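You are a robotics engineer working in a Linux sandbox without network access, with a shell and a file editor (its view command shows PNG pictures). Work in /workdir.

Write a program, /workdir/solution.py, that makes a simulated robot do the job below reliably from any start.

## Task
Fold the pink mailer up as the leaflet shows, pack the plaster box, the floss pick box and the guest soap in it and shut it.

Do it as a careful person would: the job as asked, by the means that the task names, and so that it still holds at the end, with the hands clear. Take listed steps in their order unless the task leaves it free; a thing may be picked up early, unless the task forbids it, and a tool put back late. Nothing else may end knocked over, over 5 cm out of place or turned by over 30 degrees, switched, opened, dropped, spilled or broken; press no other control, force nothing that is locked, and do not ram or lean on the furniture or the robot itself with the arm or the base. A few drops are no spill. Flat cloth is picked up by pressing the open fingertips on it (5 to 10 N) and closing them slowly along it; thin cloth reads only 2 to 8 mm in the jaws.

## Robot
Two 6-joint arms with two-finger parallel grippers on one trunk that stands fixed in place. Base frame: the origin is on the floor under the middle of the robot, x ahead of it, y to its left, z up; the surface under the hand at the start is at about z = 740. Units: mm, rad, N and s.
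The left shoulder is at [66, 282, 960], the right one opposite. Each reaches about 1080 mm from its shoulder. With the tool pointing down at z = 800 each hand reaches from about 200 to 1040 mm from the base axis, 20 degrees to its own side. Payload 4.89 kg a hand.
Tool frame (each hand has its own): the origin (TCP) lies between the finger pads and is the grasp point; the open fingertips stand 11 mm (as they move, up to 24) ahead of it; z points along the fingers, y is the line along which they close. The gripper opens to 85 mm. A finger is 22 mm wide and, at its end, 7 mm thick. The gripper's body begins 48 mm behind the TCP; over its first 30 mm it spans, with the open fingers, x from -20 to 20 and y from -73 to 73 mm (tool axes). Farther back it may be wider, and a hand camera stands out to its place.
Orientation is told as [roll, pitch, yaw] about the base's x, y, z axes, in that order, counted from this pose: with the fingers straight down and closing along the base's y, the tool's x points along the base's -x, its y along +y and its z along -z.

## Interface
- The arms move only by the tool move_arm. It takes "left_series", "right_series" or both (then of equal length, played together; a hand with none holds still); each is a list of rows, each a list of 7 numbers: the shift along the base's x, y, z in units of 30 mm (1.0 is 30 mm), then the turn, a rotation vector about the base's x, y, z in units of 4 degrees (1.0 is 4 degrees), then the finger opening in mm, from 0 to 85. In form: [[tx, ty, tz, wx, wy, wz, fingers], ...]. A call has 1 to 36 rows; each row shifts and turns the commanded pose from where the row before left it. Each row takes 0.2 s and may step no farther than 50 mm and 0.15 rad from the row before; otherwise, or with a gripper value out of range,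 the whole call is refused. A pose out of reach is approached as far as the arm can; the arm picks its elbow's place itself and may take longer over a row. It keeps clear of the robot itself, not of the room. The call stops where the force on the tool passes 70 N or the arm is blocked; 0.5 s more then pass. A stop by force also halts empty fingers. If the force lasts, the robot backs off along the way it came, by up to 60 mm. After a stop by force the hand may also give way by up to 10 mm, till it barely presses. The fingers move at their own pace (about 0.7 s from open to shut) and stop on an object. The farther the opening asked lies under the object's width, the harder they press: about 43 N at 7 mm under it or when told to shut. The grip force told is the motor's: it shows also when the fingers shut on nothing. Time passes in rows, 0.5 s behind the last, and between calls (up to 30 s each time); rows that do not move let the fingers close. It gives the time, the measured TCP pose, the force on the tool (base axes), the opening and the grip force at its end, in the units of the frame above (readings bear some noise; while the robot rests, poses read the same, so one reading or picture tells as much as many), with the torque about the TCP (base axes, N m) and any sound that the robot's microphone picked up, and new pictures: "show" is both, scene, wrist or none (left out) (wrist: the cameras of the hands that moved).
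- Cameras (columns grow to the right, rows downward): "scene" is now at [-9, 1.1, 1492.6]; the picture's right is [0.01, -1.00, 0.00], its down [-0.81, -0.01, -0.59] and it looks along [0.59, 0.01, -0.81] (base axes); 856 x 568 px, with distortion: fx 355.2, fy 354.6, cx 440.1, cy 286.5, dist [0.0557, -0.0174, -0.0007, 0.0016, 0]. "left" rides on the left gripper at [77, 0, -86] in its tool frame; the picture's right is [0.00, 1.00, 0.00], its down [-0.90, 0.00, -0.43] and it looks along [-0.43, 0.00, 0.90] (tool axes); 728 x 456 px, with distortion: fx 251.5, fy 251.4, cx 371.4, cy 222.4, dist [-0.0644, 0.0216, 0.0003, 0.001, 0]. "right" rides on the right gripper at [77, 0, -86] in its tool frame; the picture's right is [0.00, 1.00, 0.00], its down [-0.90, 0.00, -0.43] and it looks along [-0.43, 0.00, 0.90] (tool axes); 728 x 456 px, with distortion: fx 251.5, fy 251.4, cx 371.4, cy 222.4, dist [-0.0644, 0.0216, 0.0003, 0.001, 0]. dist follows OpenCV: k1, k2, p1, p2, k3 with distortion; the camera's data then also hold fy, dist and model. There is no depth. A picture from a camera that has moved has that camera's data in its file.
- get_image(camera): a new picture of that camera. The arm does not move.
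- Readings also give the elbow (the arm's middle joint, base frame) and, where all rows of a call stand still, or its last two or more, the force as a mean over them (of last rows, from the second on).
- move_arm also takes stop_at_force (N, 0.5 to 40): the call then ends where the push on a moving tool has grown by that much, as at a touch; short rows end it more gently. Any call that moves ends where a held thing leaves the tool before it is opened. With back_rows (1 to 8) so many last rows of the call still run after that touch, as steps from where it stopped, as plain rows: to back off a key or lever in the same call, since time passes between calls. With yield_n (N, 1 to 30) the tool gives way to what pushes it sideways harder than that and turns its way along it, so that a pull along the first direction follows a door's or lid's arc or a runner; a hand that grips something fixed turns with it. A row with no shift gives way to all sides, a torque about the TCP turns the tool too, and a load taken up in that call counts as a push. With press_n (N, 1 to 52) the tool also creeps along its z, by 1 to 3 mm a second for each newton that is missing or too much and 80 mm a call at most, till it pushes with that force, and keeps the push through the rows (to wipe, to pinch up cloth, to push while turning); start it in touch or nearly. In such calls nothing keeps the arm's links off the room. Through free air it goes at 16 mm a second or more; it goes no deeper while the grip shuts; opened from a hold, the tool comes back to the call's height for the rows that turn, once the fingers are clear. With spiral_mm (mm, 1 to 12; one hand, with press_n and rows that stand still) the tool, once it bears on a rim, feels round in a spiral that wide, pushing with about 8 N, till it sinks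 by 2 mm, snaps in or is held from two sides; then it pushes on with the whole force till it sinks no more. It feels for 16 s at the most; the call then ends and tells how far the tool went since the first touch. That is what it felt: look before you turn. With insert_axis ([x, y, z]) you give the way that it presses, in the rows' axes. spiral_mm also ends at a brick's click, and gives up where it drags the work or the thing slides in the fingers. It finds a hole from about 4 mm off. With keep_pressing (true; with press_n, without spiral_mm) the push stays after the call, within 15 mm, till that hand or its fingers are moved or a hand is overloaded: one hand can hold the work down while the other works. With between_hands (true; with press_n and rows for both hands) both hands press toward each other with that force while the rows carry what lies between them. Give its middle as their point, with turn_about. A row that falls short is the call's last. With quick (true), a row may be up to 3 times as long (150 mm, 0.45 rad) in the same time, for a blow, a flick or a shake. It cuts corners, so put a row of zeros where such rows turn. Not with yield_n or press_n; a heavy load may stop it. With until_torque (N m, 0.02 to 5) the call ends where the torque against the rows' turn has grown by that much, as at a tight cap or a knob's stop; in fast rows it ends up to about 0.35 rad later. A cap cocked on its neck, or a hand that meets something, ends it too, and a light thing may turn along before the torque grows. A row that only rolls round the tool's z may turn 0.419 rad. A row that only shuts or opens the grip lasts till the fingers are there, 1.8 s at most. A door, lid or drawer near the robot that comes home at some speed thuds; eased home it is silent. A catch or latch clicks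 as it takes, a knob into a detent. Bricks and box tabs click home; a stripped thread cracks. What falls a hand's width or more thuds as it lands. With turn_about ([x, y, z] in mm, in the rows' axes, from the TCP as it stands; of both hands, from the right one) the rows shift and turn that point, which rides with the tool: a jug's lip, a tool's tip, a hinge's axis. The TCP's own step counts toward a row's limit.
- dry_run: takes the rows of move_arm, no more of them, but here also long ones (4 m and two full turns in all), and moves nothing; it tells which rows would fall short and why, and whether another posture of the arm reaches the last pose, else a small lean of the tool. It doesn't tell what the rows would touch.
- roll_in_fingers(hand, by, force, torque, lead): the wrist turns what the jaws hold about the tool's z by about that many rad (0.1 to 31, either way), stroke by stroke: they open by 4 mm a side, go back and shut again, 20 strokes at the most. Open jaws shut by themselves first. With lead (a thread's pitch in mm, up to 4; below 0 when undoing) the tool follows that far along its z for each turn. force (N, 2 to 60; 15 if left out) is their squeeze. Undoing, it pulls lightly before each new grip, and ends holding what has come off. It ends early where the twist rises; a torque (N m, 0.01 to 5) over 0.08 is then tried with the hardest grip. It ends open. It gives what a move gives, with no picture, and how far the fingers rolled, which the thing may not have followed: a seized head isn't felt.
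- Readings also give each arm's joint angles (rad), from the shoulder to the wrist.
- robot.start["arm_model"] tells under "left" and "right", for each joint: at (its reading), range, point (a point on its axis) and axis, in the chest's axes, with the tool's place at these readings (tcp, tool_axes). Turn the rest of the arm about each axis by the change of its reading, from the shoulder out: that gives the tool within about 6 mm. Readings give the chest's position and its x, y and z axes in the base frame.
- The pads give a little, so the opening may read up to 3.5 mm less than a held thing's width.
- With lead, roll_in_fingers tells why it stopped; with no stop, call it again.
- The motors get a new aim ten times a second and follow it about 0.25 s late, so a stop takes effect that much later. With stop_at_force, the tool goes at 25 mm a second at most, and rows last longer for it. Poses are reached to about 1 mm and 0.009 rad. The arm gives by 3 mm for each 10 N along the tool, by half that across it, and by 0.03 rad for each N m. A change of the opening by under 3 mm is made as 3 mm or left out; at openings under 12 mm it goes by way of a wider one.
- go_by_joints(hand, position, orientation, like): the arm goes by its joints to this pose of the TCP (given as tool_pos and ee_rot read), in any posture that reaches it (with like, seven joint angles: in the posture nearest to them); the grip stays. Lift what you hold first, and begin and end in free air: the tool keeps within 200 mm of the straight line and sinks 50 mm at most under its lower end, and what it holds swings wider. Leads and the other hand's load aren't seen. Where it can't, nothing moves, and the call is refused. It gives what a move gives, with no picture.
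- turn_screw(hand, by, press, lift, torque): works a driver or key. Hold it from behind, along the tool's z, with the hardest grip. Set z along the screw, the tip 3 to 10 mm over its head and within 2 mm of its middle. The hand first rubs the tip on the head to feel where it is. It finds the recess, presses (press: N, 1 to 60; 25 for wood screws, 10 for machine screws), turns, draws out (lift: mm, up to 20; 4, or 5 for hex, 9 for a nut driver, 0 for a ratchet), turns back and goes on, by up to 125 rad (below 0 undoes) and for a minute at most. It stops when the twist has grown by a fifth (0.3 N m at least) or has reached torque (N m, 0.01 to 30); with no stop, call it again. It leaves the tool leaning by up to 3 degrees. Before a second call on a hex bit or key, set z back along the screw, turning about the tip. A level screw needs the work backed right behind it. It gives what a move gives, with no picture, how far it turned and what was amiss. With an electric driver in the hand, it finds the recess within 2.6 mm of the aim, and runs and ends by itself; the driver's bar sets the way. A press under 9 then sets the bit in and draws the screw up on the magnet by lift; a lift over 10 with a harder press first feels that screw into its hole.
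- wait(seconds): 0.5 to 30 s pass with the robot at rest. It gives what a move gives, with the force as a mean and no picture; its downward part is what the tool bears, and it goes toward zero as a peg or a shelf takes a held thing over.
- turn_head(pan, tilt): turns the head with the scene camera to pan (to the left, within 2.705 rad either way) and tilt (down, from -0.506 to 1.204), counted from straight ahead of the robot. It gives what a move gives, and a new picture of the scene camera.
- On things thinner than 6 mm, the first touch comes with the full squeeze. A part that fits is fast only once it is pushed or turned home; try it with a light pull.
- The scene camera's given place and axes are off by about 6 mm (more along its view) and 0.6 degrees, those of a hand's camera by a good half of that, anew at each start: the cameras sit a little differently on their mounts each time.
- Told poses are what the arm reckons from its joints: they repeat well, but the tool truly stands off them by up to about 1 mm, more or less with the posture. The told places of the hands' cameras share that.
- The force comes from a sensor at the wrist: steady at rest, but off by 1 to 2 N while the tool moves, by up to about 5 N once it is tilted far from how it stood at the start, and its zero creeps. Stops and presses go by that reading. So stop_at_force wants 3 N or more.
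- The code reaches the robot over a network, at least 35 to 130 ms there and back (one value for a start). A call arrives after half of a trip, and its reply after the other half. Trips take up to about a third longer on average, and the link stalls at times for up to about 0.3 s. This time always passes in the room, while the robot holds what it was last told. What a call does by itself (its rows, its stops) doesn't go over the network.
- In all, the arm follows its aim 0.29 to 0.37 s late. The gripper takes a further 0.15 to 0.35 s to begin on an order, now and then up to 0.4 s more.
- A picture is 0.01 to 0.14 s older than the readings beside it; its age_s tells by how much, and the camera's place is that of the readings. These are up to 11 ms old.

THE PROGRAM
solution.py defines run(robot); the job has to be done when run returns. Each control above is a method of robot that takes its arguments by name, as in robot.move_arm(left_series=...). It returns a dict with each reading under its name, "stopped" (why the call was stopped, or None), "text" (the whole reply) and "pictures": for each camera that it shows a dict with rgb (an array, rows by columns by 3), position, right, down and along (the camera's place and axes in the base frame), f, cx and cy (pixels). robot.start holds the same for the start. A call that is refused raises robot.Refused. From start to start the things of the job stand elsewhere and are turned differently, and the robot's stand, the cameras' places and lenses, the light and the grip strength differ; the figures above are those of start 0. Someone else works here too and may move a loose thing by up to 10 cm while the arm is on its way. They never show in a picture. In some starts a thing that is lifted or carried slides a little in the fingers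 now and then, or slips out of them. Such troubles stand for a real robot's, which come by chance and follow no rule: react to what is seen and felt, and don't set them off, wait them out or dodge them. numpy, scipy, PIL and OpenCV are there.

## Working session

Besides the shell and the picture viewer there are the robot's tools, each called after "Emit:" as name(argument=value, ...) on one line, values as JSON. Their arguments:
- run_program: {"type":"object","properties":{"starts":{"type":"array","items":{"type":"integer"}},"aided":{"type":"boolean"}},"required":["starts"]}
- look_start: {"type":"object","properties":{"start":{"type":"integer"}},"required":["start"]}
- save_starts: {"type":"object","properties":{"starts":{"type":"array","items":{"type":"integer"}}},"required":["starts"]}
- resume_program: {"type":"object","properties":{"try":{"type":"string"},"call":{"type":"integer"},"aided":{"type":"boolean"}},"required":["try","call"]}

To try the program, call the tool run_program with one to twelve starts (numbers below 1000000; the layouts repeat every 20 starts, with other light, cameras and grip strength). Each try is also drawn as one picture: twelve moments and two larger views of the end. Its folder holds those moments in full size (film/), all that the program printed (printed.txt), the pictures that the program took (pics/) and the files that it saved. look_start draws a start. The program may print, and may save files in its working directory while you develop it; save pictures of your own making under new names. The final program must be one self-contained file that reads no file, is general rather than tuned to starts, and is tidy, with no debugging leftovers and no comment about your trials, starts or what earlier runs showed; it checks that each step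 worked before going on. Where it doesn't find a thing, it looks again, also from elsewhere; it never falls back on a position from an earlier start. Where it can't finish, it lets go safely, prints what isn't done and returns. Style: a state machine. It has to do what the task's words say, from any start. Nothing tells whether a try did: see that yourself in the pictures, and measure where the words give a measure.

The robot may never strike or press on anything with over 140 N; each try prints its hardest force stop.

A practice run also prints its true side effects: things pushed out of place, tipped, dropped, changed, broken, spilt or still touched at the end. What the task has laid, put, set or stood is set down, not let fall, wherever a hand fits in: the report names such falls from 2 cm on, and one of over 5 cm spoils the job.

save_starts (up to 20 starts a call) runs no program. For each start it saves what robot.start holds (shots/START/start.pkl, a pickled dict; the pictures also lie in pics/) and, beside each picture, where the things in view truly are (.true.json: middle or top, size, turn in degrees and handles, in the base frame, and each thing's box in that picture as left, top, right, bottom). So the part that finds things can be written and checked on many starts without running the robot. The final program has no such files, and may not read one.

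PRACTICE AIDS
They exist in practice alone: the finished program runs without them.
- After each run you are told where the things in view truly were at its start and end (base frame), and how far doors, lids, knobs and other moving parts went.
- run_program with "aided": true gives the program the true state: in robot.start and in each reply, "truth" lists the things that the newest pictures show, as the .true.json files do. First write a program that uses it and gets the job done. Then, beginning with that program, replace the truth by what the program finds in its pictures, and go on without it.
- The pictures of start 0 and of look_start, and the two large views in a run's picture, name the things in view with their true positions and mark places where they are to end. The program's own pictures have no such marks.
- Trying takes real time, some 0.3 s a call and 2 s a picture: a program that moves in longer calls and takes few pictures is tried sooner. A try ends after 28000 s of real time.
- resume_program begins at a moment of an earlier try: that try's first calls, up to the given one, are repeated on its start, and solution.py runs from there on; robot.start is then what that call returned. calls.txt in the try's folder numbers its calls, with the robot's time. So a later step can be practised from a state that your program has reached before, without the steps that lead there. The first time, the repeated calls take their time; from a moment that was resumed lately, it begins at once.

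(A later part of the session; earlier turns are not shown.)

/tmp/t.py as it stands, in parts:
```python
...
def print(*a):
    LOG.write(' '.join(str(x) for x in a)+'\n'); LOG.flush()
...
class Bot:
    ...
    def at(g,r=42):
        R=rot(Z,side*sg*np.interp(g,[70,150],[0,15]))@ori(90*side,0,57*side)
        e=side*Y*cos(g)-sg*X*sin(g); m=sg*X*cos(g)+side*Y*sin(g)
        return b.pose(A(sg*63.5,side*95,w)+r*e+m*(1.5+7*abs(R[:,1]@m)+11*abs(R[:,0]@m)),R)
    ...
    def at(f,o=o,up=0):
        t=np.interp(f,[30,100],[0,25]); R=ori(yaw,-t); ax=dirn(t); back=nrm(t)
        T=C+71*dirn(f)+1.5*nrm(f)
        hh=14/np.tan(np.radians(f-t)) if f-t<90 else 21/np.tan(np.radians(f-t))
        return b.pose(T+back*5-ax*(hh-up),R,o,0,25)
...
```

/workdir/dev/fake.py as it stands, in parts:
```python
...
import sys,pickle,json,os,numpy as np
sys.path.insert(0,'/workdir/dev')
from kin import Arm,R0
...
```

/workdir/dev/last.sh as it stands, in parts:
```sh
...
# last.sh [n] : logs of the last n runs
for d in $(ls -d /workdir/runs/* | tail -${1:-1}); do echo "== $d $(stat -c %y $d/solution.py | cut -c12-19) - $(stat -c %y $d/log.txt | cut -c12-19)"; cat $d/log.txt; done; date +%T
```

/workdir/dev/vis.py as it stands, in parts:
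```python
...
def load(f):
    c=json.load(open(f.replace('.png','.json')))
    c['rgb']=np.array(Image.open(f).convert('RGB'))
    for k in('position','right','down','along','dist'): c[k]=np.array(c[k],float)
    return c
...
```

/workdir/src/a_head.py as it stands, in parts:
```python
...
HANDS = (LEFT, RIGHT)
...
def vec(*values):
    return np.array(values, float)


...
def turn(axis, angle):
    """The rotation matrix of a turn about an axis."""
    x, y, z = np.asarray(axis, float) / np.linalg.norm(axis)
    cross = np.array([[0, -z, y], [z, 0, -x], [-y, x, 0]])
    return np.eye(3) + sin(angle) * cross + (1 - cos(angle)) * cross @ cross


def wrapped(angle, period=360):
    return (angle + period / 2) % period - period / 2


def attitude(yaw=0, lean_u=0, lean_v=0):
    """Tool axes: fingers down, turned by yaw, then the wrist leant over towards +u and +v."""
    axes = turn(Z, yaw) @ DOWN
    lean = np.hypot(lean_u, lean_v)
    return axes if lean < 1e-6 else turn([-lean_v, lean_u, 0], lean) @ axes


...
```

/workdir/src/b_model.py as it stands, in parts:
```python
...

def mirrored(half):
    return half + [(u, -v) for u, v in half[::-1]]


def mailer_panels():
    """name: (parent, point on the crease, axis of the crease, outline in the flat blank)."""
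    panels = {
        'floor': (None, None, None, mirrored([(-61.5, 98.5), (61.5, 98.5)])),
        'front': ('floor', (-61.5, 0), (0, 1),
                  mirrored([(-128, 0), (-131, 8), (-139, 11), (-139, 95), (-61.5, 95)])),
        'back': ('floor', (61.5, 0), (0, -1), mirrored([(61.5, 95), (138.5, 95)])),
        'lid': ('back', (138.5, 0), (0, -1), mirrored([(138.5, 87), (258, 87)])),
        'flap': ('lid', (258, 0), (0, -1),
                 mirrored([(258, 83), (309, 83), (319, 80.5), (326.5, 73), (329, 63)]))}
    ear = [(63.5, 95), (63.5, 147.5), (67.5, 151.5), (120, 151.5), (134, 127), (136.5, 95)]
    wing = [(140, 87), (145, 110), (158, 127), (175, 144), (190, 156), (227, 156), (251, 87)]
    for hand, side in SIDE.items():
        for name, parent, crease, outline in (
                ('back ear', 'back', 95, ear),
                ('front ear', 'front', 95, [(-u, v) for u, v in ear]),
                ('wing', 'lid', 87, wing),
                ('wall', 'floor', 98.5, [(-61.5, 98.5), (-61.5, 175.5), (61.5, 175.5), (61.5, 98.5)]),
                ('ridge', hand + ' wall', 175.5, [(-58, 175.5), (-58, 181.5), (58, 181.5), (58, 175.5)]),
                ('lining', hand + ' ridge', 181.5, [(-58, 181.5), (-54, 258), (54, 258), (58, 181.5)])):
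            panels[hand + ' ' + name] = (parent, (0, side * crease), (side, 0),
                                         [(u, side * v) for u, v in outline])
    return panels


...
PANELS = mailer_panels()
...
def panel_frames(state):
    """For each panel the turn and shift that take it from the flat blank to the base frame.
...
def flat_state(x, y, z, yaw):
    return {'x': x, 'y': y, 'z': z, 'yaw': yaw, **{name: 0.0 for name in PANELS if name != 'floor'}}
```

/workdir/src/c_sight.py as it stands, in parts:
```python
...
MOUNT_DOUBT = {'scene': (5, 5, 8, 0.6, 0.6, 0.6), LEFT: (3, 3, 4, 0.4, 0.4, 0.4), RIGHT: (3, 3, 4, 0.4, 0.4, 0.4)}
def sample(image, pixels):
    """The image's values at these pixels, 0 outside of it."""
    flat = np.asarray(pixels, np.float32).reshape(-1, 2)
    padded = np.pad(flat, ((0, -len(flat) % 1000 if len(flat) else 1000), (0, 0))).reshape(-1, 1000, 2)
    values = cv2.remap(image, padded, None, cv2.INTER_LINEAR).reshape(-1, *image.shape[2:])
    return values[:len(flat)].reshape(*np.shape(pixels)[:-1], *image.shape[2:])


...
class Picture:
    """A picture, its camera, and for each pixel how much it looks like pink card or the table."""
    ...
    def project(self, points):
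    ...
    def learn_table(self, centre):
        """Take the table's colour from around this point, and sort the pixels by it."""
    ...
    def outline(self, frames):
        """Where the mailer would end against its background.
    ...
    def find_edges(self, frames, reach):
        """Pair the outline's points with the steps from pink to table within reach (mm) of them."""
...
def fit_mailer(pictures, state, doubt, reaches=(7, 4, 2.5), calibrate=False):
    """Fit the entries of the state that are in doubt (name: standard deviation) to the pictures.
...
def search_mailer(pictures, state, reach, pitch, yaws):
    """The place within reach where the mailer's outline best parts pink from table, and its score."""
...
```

```bash
cd /workdir && python3 - <<'E'
p='src/b_model.py'; s=open(p).read()
s=s.replace("mirrored([(258, 83), (309, 83), (319, 80.5), (326.5, 73), (329, 63)]))}","mirrored([(258, 83), (307, 83), (318, 79.5), (325.5, 72), (329, 61)]))}")
s=s.replace("(63.5, 147.5), (67.5, 151.5), (120, 151.5)","(63.5, 148), (67.5, 152), (120, 152)")
s=s.replace("(175, 144), (190, 156), (227, 156), (251, 87)]","(175, 144), (190, 155), (227, 155), (251, 87)]\n    wall = mirrored([(62.5, 98.5), (62.5, 175.5)], (-1, 1))\n    ridge = mirrored([(58.5, 175.5), (58.5, 181.5)], (-1, 1))\n    lining = mirrored([(58.5, 181.5), (55, 256.5), (44, 256.5), (43, 259), (22, 259), (21, 256.5)], (-1, 1))")
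s=s.replace("98.5, [(-61.5, 98.5), (-61.5, 175.5), (61.5, 175.5), (61.5, 98.5)])","98.5, wall)").replace("175.5, [(-58, 175.5), (-58, 181.5), (58, 181.5), (58, 175.5)])","175.5, ridge)").replace("181.5, [(-58, 181.5), (-54, 258), (54, 258), (58, 181.5)]))","181.5, lining))")
s=s.replace("""def mirrored(half):
    return half + [(u, -v) for u, v in half[::-1]]""","""def mirrored(half, signs=(1, -1)):
    return half + [(signs[0] * u, signs[1] * v) for u, v in half[::-1]]""")
open(p,'w').write(s)
E
cat > /tmp/t3.py <<'E'
import sys,json,pickle,time,collections,glob,re
from PIL import Image
exec(open('/workdir/src/a_head.py').read()+open('/workdir/src/b_model.py').read()+open('/workdir/src/c_sight.py').read())
sys.path.insert(0,'/workdir/dev'); from vis import load
np.set_printoptions(precision=1,suppress=True,linewidth=200)
LONG={'F':'front','B':'back','lid':'lid','flap':'flap'}
for h in HANDS:
    for a,b in dict(be='back ear',fe='front ear',lw='wing',ow='wall',wt='ridge',iw='lining').items(): LONG[h[0]+a]=h+' '+b
d='/workdir/runs/'+sys.argv[1]
fs=sorted(glob.glob(d+'/pics/*.png')); mount={k:np.zeros(6) for k in MOUNT_DOUBT}
pic=lambda f:Picture(f[:-4].split('_')[-1],load(f),mount).learn_table(vec(510,310,740))
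st=flat_state(506,311,740,0); fit_mailer([pic(f) for f in fs[:3]],st,dict(x=.4,y=.4,yaw=.3),reaches=(20,14,8,4,2.5),calibrate=True); print(mount)
groups=[]
for f in fs[3:]:
    n=int(f.split('/')[-1][:3])
    if groups and groups[-1][0]==n-1: groups[-1][0]=n; groups[-1][1].append(f)
    else: groups.append([n,[f]])
lines=[l for l in open(d+'/log.txt') if l.startswith('  #')]
print(len(lines),len(groups)); rng=np.random.default_rng(0); tiles=[]
gi=0
for l in lines:
    m=re.search(r't=\d+ (.*) M(\d+),(\d+),(-?\d+)(.*)',l); tag=m[1]; st.update(x=float(m[2]),y=float(m[3]),yaw=float(m[4]))
    for k,v in re.findall(r'(\w+)=(-?\d+)',m[5]): st[LONG[k]]=float(v)
    g=groups[gi][1]
    if tag=='palm' and len(g)>1: groups[gi][1]=g[1:]; continue
    gi+=1
    if not any(k in tag for k in('rest','lifted','held','pressed','right','boxed','ridge','swap','end','pushed','back 1')): continue
    P=[pic(f) for f in g]; t0=time.time()
    s0={k:v+(rng.normal()*3 if k in PANELS and abs(v)>3 and not any(w in k for w in('wall','ridge','lining')) else 0) for k,v in st.items()}; s0['x']+=7; s0['y']-=6; s0['yaw']+=1.5
    doubt=dict(x=10,y=10,yaw=3,**{k:5 for k in PANELS if k!='floor' and s0[k]!=st[k]})
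    s1,sc=search_mailer(P,s0,15,3,(-3,-1.5,0,1.5,3))
    s2,left,n=fit_mailer(P,s1,doubt)
    e=lambda s:vec(*[s[k]-st[k] for k in('x','y','yaw')])
    print('%-12s'%tag,''.join(p.camera[0] for p in P),e(s1),e(s2),vec(left['x'],left['y'],left['yaw']),n,' '.join('%s%+.0f/%.0f'%(''.join(w[0] for w in k.split()) if ' ' in k else k,s2[k]-st[k],left[k]) for k in doubt if k in PANELS and left[k]<3),'%.1fs'%(time.time()-t0))
    for p in P:
        im=p.data['rgb'].copy(); fr=panel_frames(s2)
        for q in p.outline(fr)[2]: cv2.circle(im,tuple(np.int32(q)),1,(0,0,255),-1)
        for q in p.find_edges(fr,3)[2]: cv2.circle(im,tuple(np.int32(q)),1,(0,255,0),-1)
        if p.camera=='scene': c=np.int32(p.project(vec(510,310,780))); im=cv2.resize(im[max(0,c[1]-100):c[1]+80,c[0]-145:c[0]+145],(400,250))
        im=cv2.resize(im,(400,250),interpolation=cv2.INTER_AREA); cv2.putText(im,tag,(5,15),0,.5,(255,255,0)); tiles.append(im)
tiles+=[tiles[0]*0]*(-len(tiles)%5)
Image.fromarray(np.vstack([np.hstack(tiles[i:i+5]) for i in range(0,len(tiles),5)])).save('/tmp/l.png')
E
python3 /tmp/t3.py 016_start420
```

```text
{'scene': array([-0. ,  1. , -1.1, -0.1,  0.1, -0.2]), 'left': array([ 1.3,  1.6,  4.6, -0.1,  0. ,  0.1]), 'right': array([ 6.7,  0.5, -6.7,  0.1,  0.2,  0.1])}
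52 50
front lifted sl [1. 0. 0.] [0.2 0.9 0.1] [0.2 0.3 0.1] 433 front-1/0 0.1s
lifted       sl [1. 0. 0.] [-0.   0.7  0.1] [0.2 0.3 0.1] 397 front-1/0 flap+0/1 0.1s
back 1       s [-2.  0.  0.] [-1.2  0.7  0.2] [0.4 0.4 0.1] 294 front-0/0 back-1/0 lid-1/1 0.1s
back rest    sl [-5.  0.  0.] [-2.5  0.5  0.5] [0.4 0.3 0.1] 382 front-0/0 back-0/0 flap+0/1 rbe-3/1 0.1s
front rest   sr [-2.  0.  0.] [-1.3  0.3 -0.4] [0.3 0.3 0.1] 463 front-2/0 back-0/0 flap+0/1 lbe-1/1 rbe+1/1 rfe+1/1 0.1s
front held   sr [1. 0. 0.] [-0.5  0.8 -0.6] [0.3 0.3 0.1] 417 back+0/0 flap+0/1 lbe-0/1 rbe+0/1 rfe-0/1 0.1s
ear rest     l [ 1. -6.  0.] [ 0.8 -2.4  0. ] [0.2 0.7 0.1] 174 front-0/1 back+1/1 lfe-2/1 rfe-0/1 0.1s
repushed     ls [1. 0. 0.] [0.2 0.5 0.3] [0.2 0.3 0.1] 589 front-0/0 back-0/0 flap+1/1 lbe-2/2 lfe+2/1 rbe-0/2 rfe+3/2 0.1s
ear rest     l [ 1. -3.  0.] [ 0.  -3.8 -0.2] [0.3 0.9 0.1] 132 front-1/0 back-0/1 0.1s
side lifted  l [-2.   6.  -1.5] [-1.4  0.6 -0.2] [0.5 0.4 0.2] 152 back+0/1 0.1s
pressed      ls [-2.  0.  0.] [-0.1  0.5 -0.2] [0.2 0.3 0.1] 413 front-3/1 back-0/0 flap+1/1 lfe-4/1 rbe-1/1 rfe+3/2 0.1s
right        rs [1. 0. 0.] [-0.2  0.4  0.2] [0.3 0.3 0.1] 513 front-1/1 back-1/0 flap+1/1 rbe-2/1 rfe+2/1 0.1s
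ear rest     r [-2.  -6.   1.5] [ 2.5 -1.7 -0.1] [0.6 0.6 0.2] 154 front-0/0 back+0/0 rfe-0/1 0.1s
ear rest     r [ 4.   0.  -1.5] [ 1.6 -1.8 -0.1] [0.6 0.8 0.2] 148 front+0/0 back+1/1 0.1s
side lifted  r [-2.  0.  0.] [-1.9  1.5  0.4] [0.4 0.4 0.2] 175 front-4/0 back-2/1 0.1s
pressed      rs [-2.   0.  -1.5] [-0.5  1.  -0.1] [0.2 0.3 0.2] 271 front+0/1 back-1/0 flap+4/1 rfe-1/3 0.1s
pressed      rs [-2.  0.  0.] [-0.4  0.5 -0.2] [0.2 0.4 0.2] 272 front-1/1 back-1/0 flap+2/1 rfe-5/2 0.1s
boxed        rs [-2.   0.  -1.5] [-1.1 -0.1 -0.4] [0.2 0.2 0.1] 775 front-4/0 back-1/0 flap-1/0 rbe-7/1 rfe-6/1 0.1s
ridge        rs [1.  0.  1.5] [0.5 1.3 0.2] [0.2 0.2 0.1] 700 front-2/1 back-1/0 flap-1/0 rbe-7/1 0.1s
flap rest    rs [13.  0.  0.] [ 0.5  0.9 -0.1] [0.4 0.3 0.1] 464 front+0/0 back-1/0 flap+0/2 rbe-5/2 rfe-5/1 0.1s
wing rest    rs [-2.  0.  0.] [0.8 0.6 0.6] [0.3 0.3 0.2] 502 front-1/0 back-2/0 flap-3/2 rbe-7/1 rfe-6/1 rw+6/2 0.2s
swap         ls [-2.  0.  0.] [-1.3 -0.4 -0.8] [0.3 0.2 0.2] 405 front+0/0 back-1/0 rfe-6/1 0.1s
wing rest    ls [7.  0.  4.5] [7.3 2.7 4.4] [0.2 0.4 0.1] 370 front-4/1 back+0/0 flap+7/2 lw+2/1 rfe-6/2 0.1s
end          ls [-2. -3.  0.] [-0.3 -1.6  0.3] [0.2 0.2 0.1] 493 front-1/1 back-2/0 lid+2/1 flap-4/1 rbe-3/1 rfe-3/1 0.1s
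```

View /tmp/l.png

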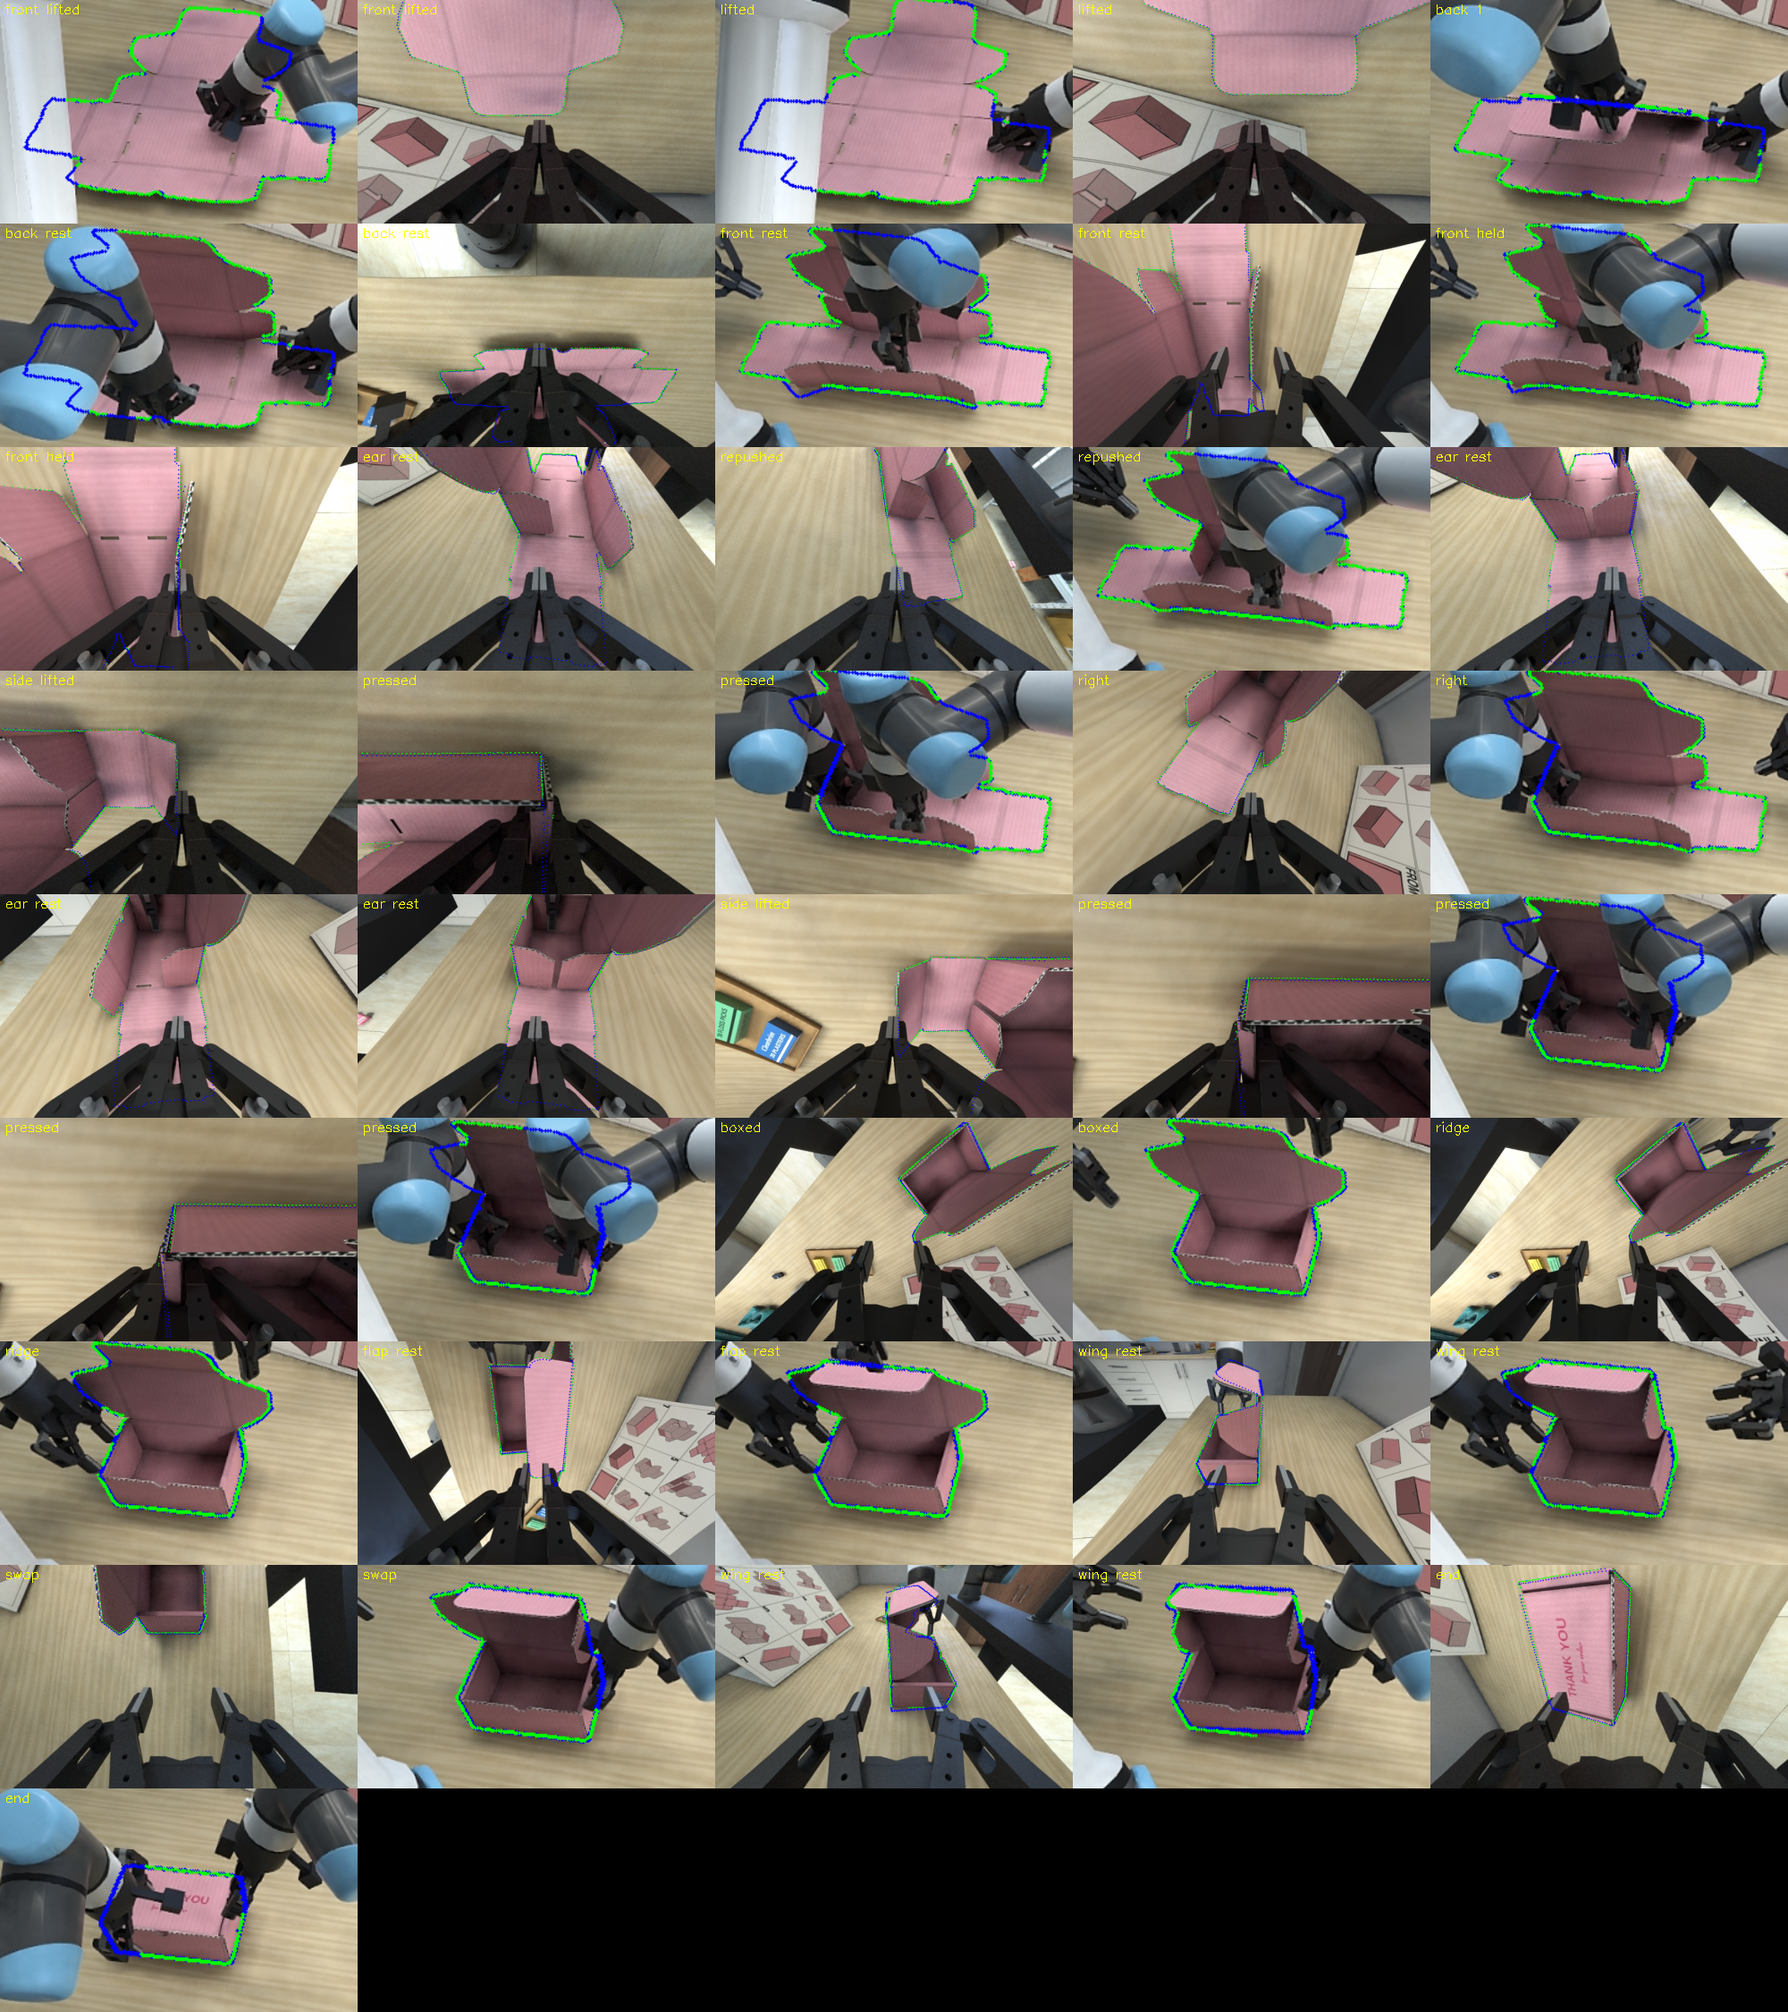

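```bash
cd /workdir && cat > /tmp/t4.py <<'E'
import sys,json,pickle,time
from PIL import Image
exec(open('/workdir/src/a_head.py').read()+open('/workdir/src/b_model.py').read()+open('/workdir/src/c_sight.py').read())
sys.path.insert(0,'/workdir/dev'); from kin import Arm
np.set_printoptions(precision=2,suppress=True,linewidth=220)
tiles=[]
for s in range(20):
    r=pickle.load(open(f'/workdir/shots/{s}/start.pkl','rb'))
    T={t['name']:t for t in json.load(open(f'/workdir/shots/{s}/pics/000_scene.true.json'))['things']}
    mount={k:np.zeros(6) for k in MOUNT_DOUBT}
    p=Picture('right',r['pictures']['right'],mount).learn_table(vec(550,-200,740))
    rgb=np.log(p.data['rgb'].astype(np.float32)+4); out='%2d wood %s'%(s,np.array(p.wood[:2])); a=Arm(r,'right'); q=''
    for n in('plaster box','floss pick box','guest soap'):
        t=T[n]; M=turn(Z,t['yaw']); P=vec(*t['centre'][:2],761)+np.array([(i,j,0) for i in range(-30,31,3) for j in range(-18,19,3)])@M.T
        px=p.project(P); out+=' | %s'%np.array([np.median(sample(l,px)) for l in(p.rosy-p.wood[0],p.yellowish-p.wood[1],p.light-p.wood[2])])
        for yaw in (wrapped(t['yaw'],180),wrapped(wrapped(t['yaw'],180)+180)):
            R=attitude(yaw)@turn(Y,-7); qq=a.at.copy()
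            for k in np.linspace(0,1,8): qq,ok=a.ik(vec(*t['centre'][:2],770),attitude(yaw*k)@turn(Y,-7),qq)
            if qq[2]>2.6 or not ok or (abs(qq[5])>2.8 and abs(yaw)<90): q+=' %s yaw%d q%s'%(n[:5],yaw,qq)
        assert t['size']=={'p':[90,50,17],'f':[85,48,17],'g':[75,46,18]}[n[0]]
    print(out,q)
    c=np.int32(p.project(vec(*T['floss pick box']['centre']))); im=np.pad(p.data['rgb'],((300,300),(300,300),(0,0)))[c[1]+180:c[1]+420,c[0]+140:c[0]+460]; tiles.append(im)
print(attitude(0)@turn(Y,-7))
Image.fromarray(np.vstack([np.hstack(tiles[i*5:i*5+5]) for i in range(4)])).save('/tmp/l.png')
E
python3 /tmp/t4.py
```

```text
 0 wood [-0.15  0.21] | [ 0.17 -0.42  0.16] | [-0.41 -0.02  0.23] | [-0.77  0.8   0.23] 
 1 wood [-0.09  0.19] | [ 0.09 -0.45  0.01] | [ 0.06 -0.18  0.38] | [-0.69  0.72  0.14] 
 2 wood [-0.06  0.19] | [ 0.05 -0.53 -0.23] | [-0.1  -0.12  0.37] | [-0.5   0.45  0.31] 
 3 wood [-0.14  0.25] | [ 0.1  -0.49 -0.11] | [-0.66  0.05  0.08] | [0. 0. 0.] 
 4 wood [-0.06  0.16] | [ 0.02 -0.5  -0.18] | [-0.54  0.03  0.11] | [-0.46  0.39  0.18] 
 5 wood [-0.08  0.13] | [0. 0. 0.] | [0. 0. 0.] | [0. 0. 0.]  floss yaw-11 q[0.13 0.17 2.73 3.01 1.61 0.32] guest yaw-8 q[-0.23  0.08  2.88  3.08  1.56 -0.09] guest yaw172 q[-0.21  0.04  2.71  2.63  1.58 -3.21]
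 6 wood [-0.07  0.13] | [ 0.13 -0.39  0.05] | [-0.26 -0.06  0.2 ] | [-0.15  0.13  0.4 ] 
 7 wood [-0.08  0.19] | [ 0.16 -0.38  0.18] | [-0.42 -0.02  0.17] | [-0.75  0.8   0.31] 
 8 wood [-0.1   0.27] | [ 0.15 -0.4   0.2 ] | [-0.31 -0.05  0.28] | [-0.75  0.74  0.3 ] 
 9 wood [-0.08  0.18] | [ 0.06 -0.42  0.04] | [-0.27 -0.07  0.26] | [-0.66  0.65  0.22] 
10 wood [-0.11  0.17] | [ 0.1  -0.52 -0.15] | [-0.64  0.04  0.  ] | [0. 0. 0.] 
11 wood [-0.09  0.2 ] | [0. 0. 0.] | [0. 0. 0.] | [-0.74  0.77  0.22] 
12 wood [-0.07  0.15] | [ 0.09 -0.51 -0.07] | [-0.68  0.06  0.2 ] | [0. 0. 0.]  guest yaw88 q[ 0.04  0.16  2.65  2.82  1.45 -1.49]
13 wood [-0.11  0.16] | [ 0.   -0.37  0.  ] | [-0.64  0.05  0.06] | [-0.71  0.69  0.1 ] 
14 wood [-0.1   0.24] | [ 0.15 -0.32  0.25] | [-0.37 -0.01  0.18] | [-0.67  0.68  0.24] 
15 wood [-0.11  0.17] | [0. 0. 0.] | [0. 0. 0.] | [-0.77  0.8   0.28] 
16 wood [-0.14  0.14] | [ 0.08 -0.48 -0.2 ] | [-0.63  0.05  0.  ] | [0. 0. 0.] 
17 wood [-0.01  0.11] | [ 0.08 -0.44 -0.03] | [-0.11 -0.11  0.36] | [-0.56  0.59  0.26] 
18 wood [-0.1   0.28] | [ 0.09 -0.48 -0.15] | [-0.62  0.05 -0.05] | [0. 0. 0.] 
19 wood [-0.15  0.19] | [ 0.   -0.42  0.  ] | [-0.62  0.03  0.12] | [-0.21  0.18  0.36] 
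[[-0.99  0.    0.12]
 [ 0.    1.    0.  ]
 [-0.12  0.   -0.99]]Traceback (most recent call last):
  File "/tmp/t4.py", line 24, in <module>
    Image.fromarray(np.vstack([np.hstack(tiles[i*5:i*5+5]) for i in range(4)])).save('/tmp/l.png')
                               ~~~~~~~~~^^^^^^^^^^^^^^^^^^
    return _nx.concatenate(arrs, 1, dtype=dtype, casting=casting)
           ~~~~~~~~~~~~~~~^^^^^^^^^^^^^^^^^^^^^^^^^^^^^^^^^^^^^^^
ValueError: all the input array dimensions except for the concatenation axis must match exactly, but along dimension 0, the array at index 0 has size 0 and the array at index 1 has size 240
```

View /tmp/l.png

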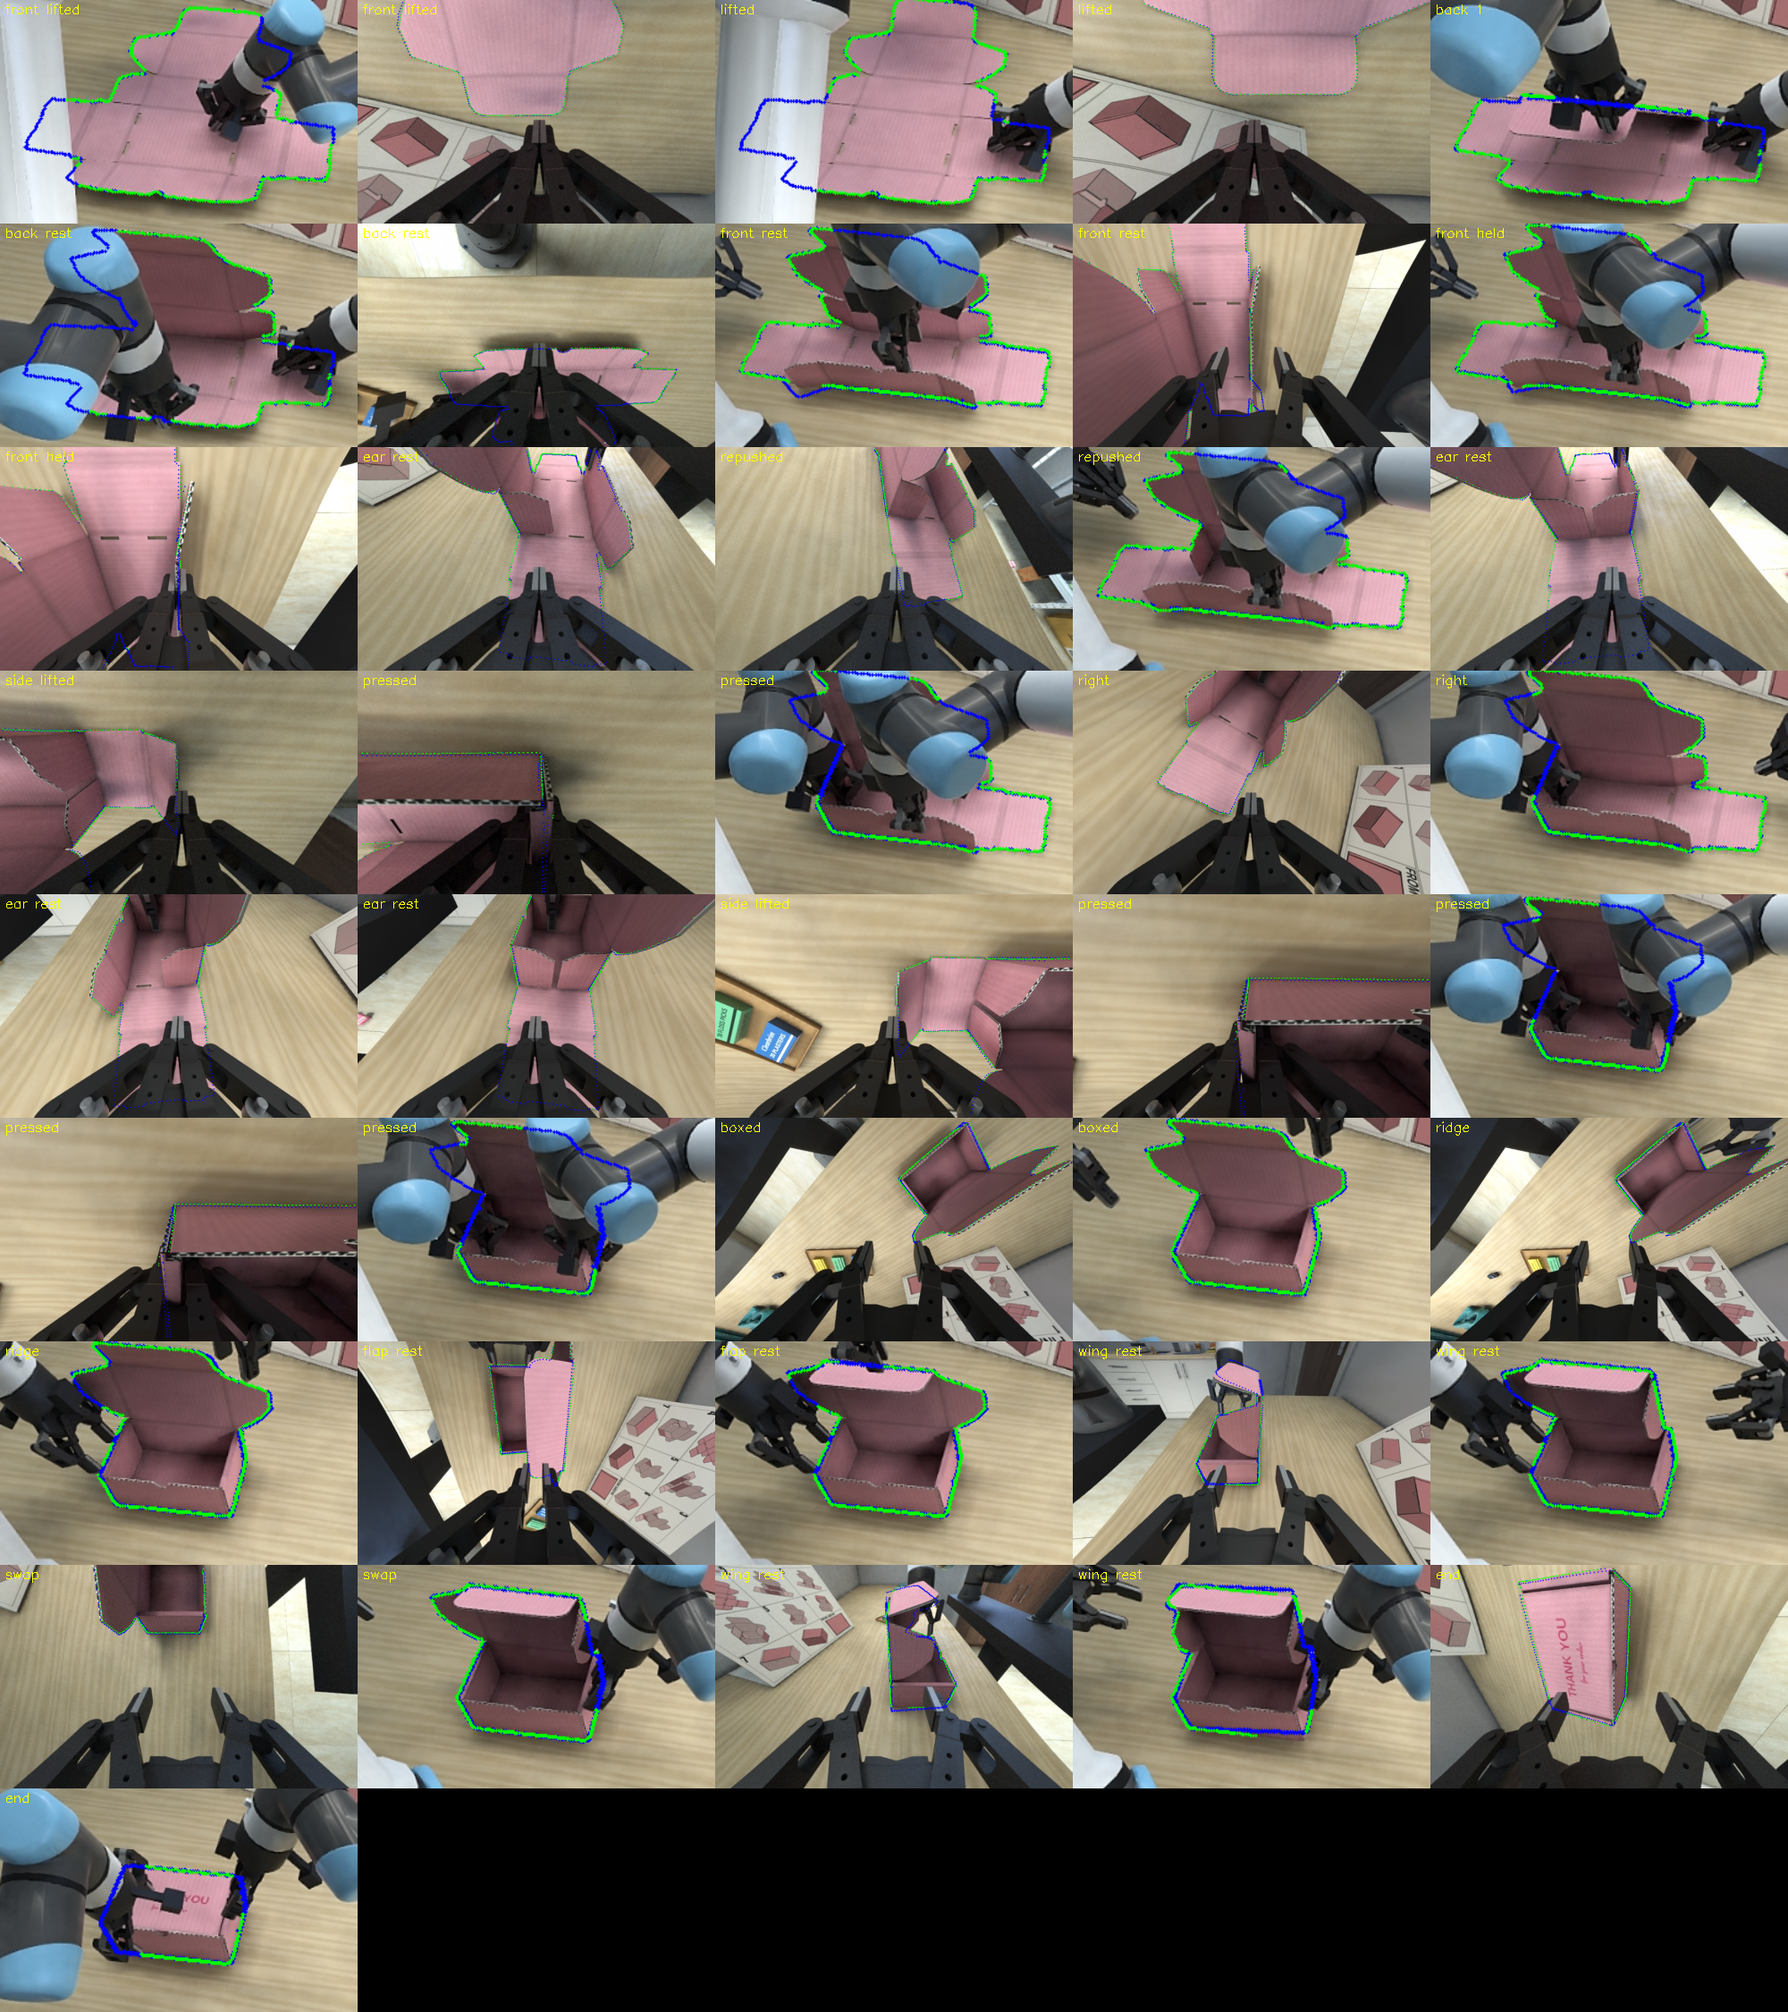

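```bash
cd /workdir && cat > /tmp/t5.py <<'E'
import sys,json,pickle,time
from PIL import Image
exec(open('/workdir/src/a_head.py').read()+open('/workdir/src/b_model.py').read()+open('/workdir/src/c_sight.py').read())
tiles=[]
for s in (1,2,4,6,8,9,14,17,19,5,18,7):
    r=pickle.load(open(f'/workdir/shots/{s}/start.pkl','rb'))
    T={t['name']:t for t in json.load(open(f'/workdir/shots/{s}/pics/000_scene.true.json'))['things']}
    mount={k:np.zeros(6) for k in MOUNT_DOUBT}; row=[]
    for cam,hw in(('right',140),('scene',70)):
        p=Picture(cam,r['pictures'][cam],mount)
        c=np.int32(p.project(vec(*T['floss pick box']['centre']))); im=np.pad(p.data['rgb'],((600,600),(600,600),(0,0)))[c[1]+600-hw:c[1]+600+hw,c[0]+600-hw:c[0]+600+hw]; im=cv2.resize(im,(280,280),interpolation=cv2.INTER_CUBIC); cv2.putText(im,str(s),(5,20),0,0.7,(255,255,0),2); row.append(im)
    tiles.append(np.hstack(row))
Image.fromarray(np.vstack([np.hstack(tiles[i*3:i*3+3]) for i in range(4)])).save('/tmp/g.png')
E
python3 /tmp/t5.py
```

```text
(no output)
```

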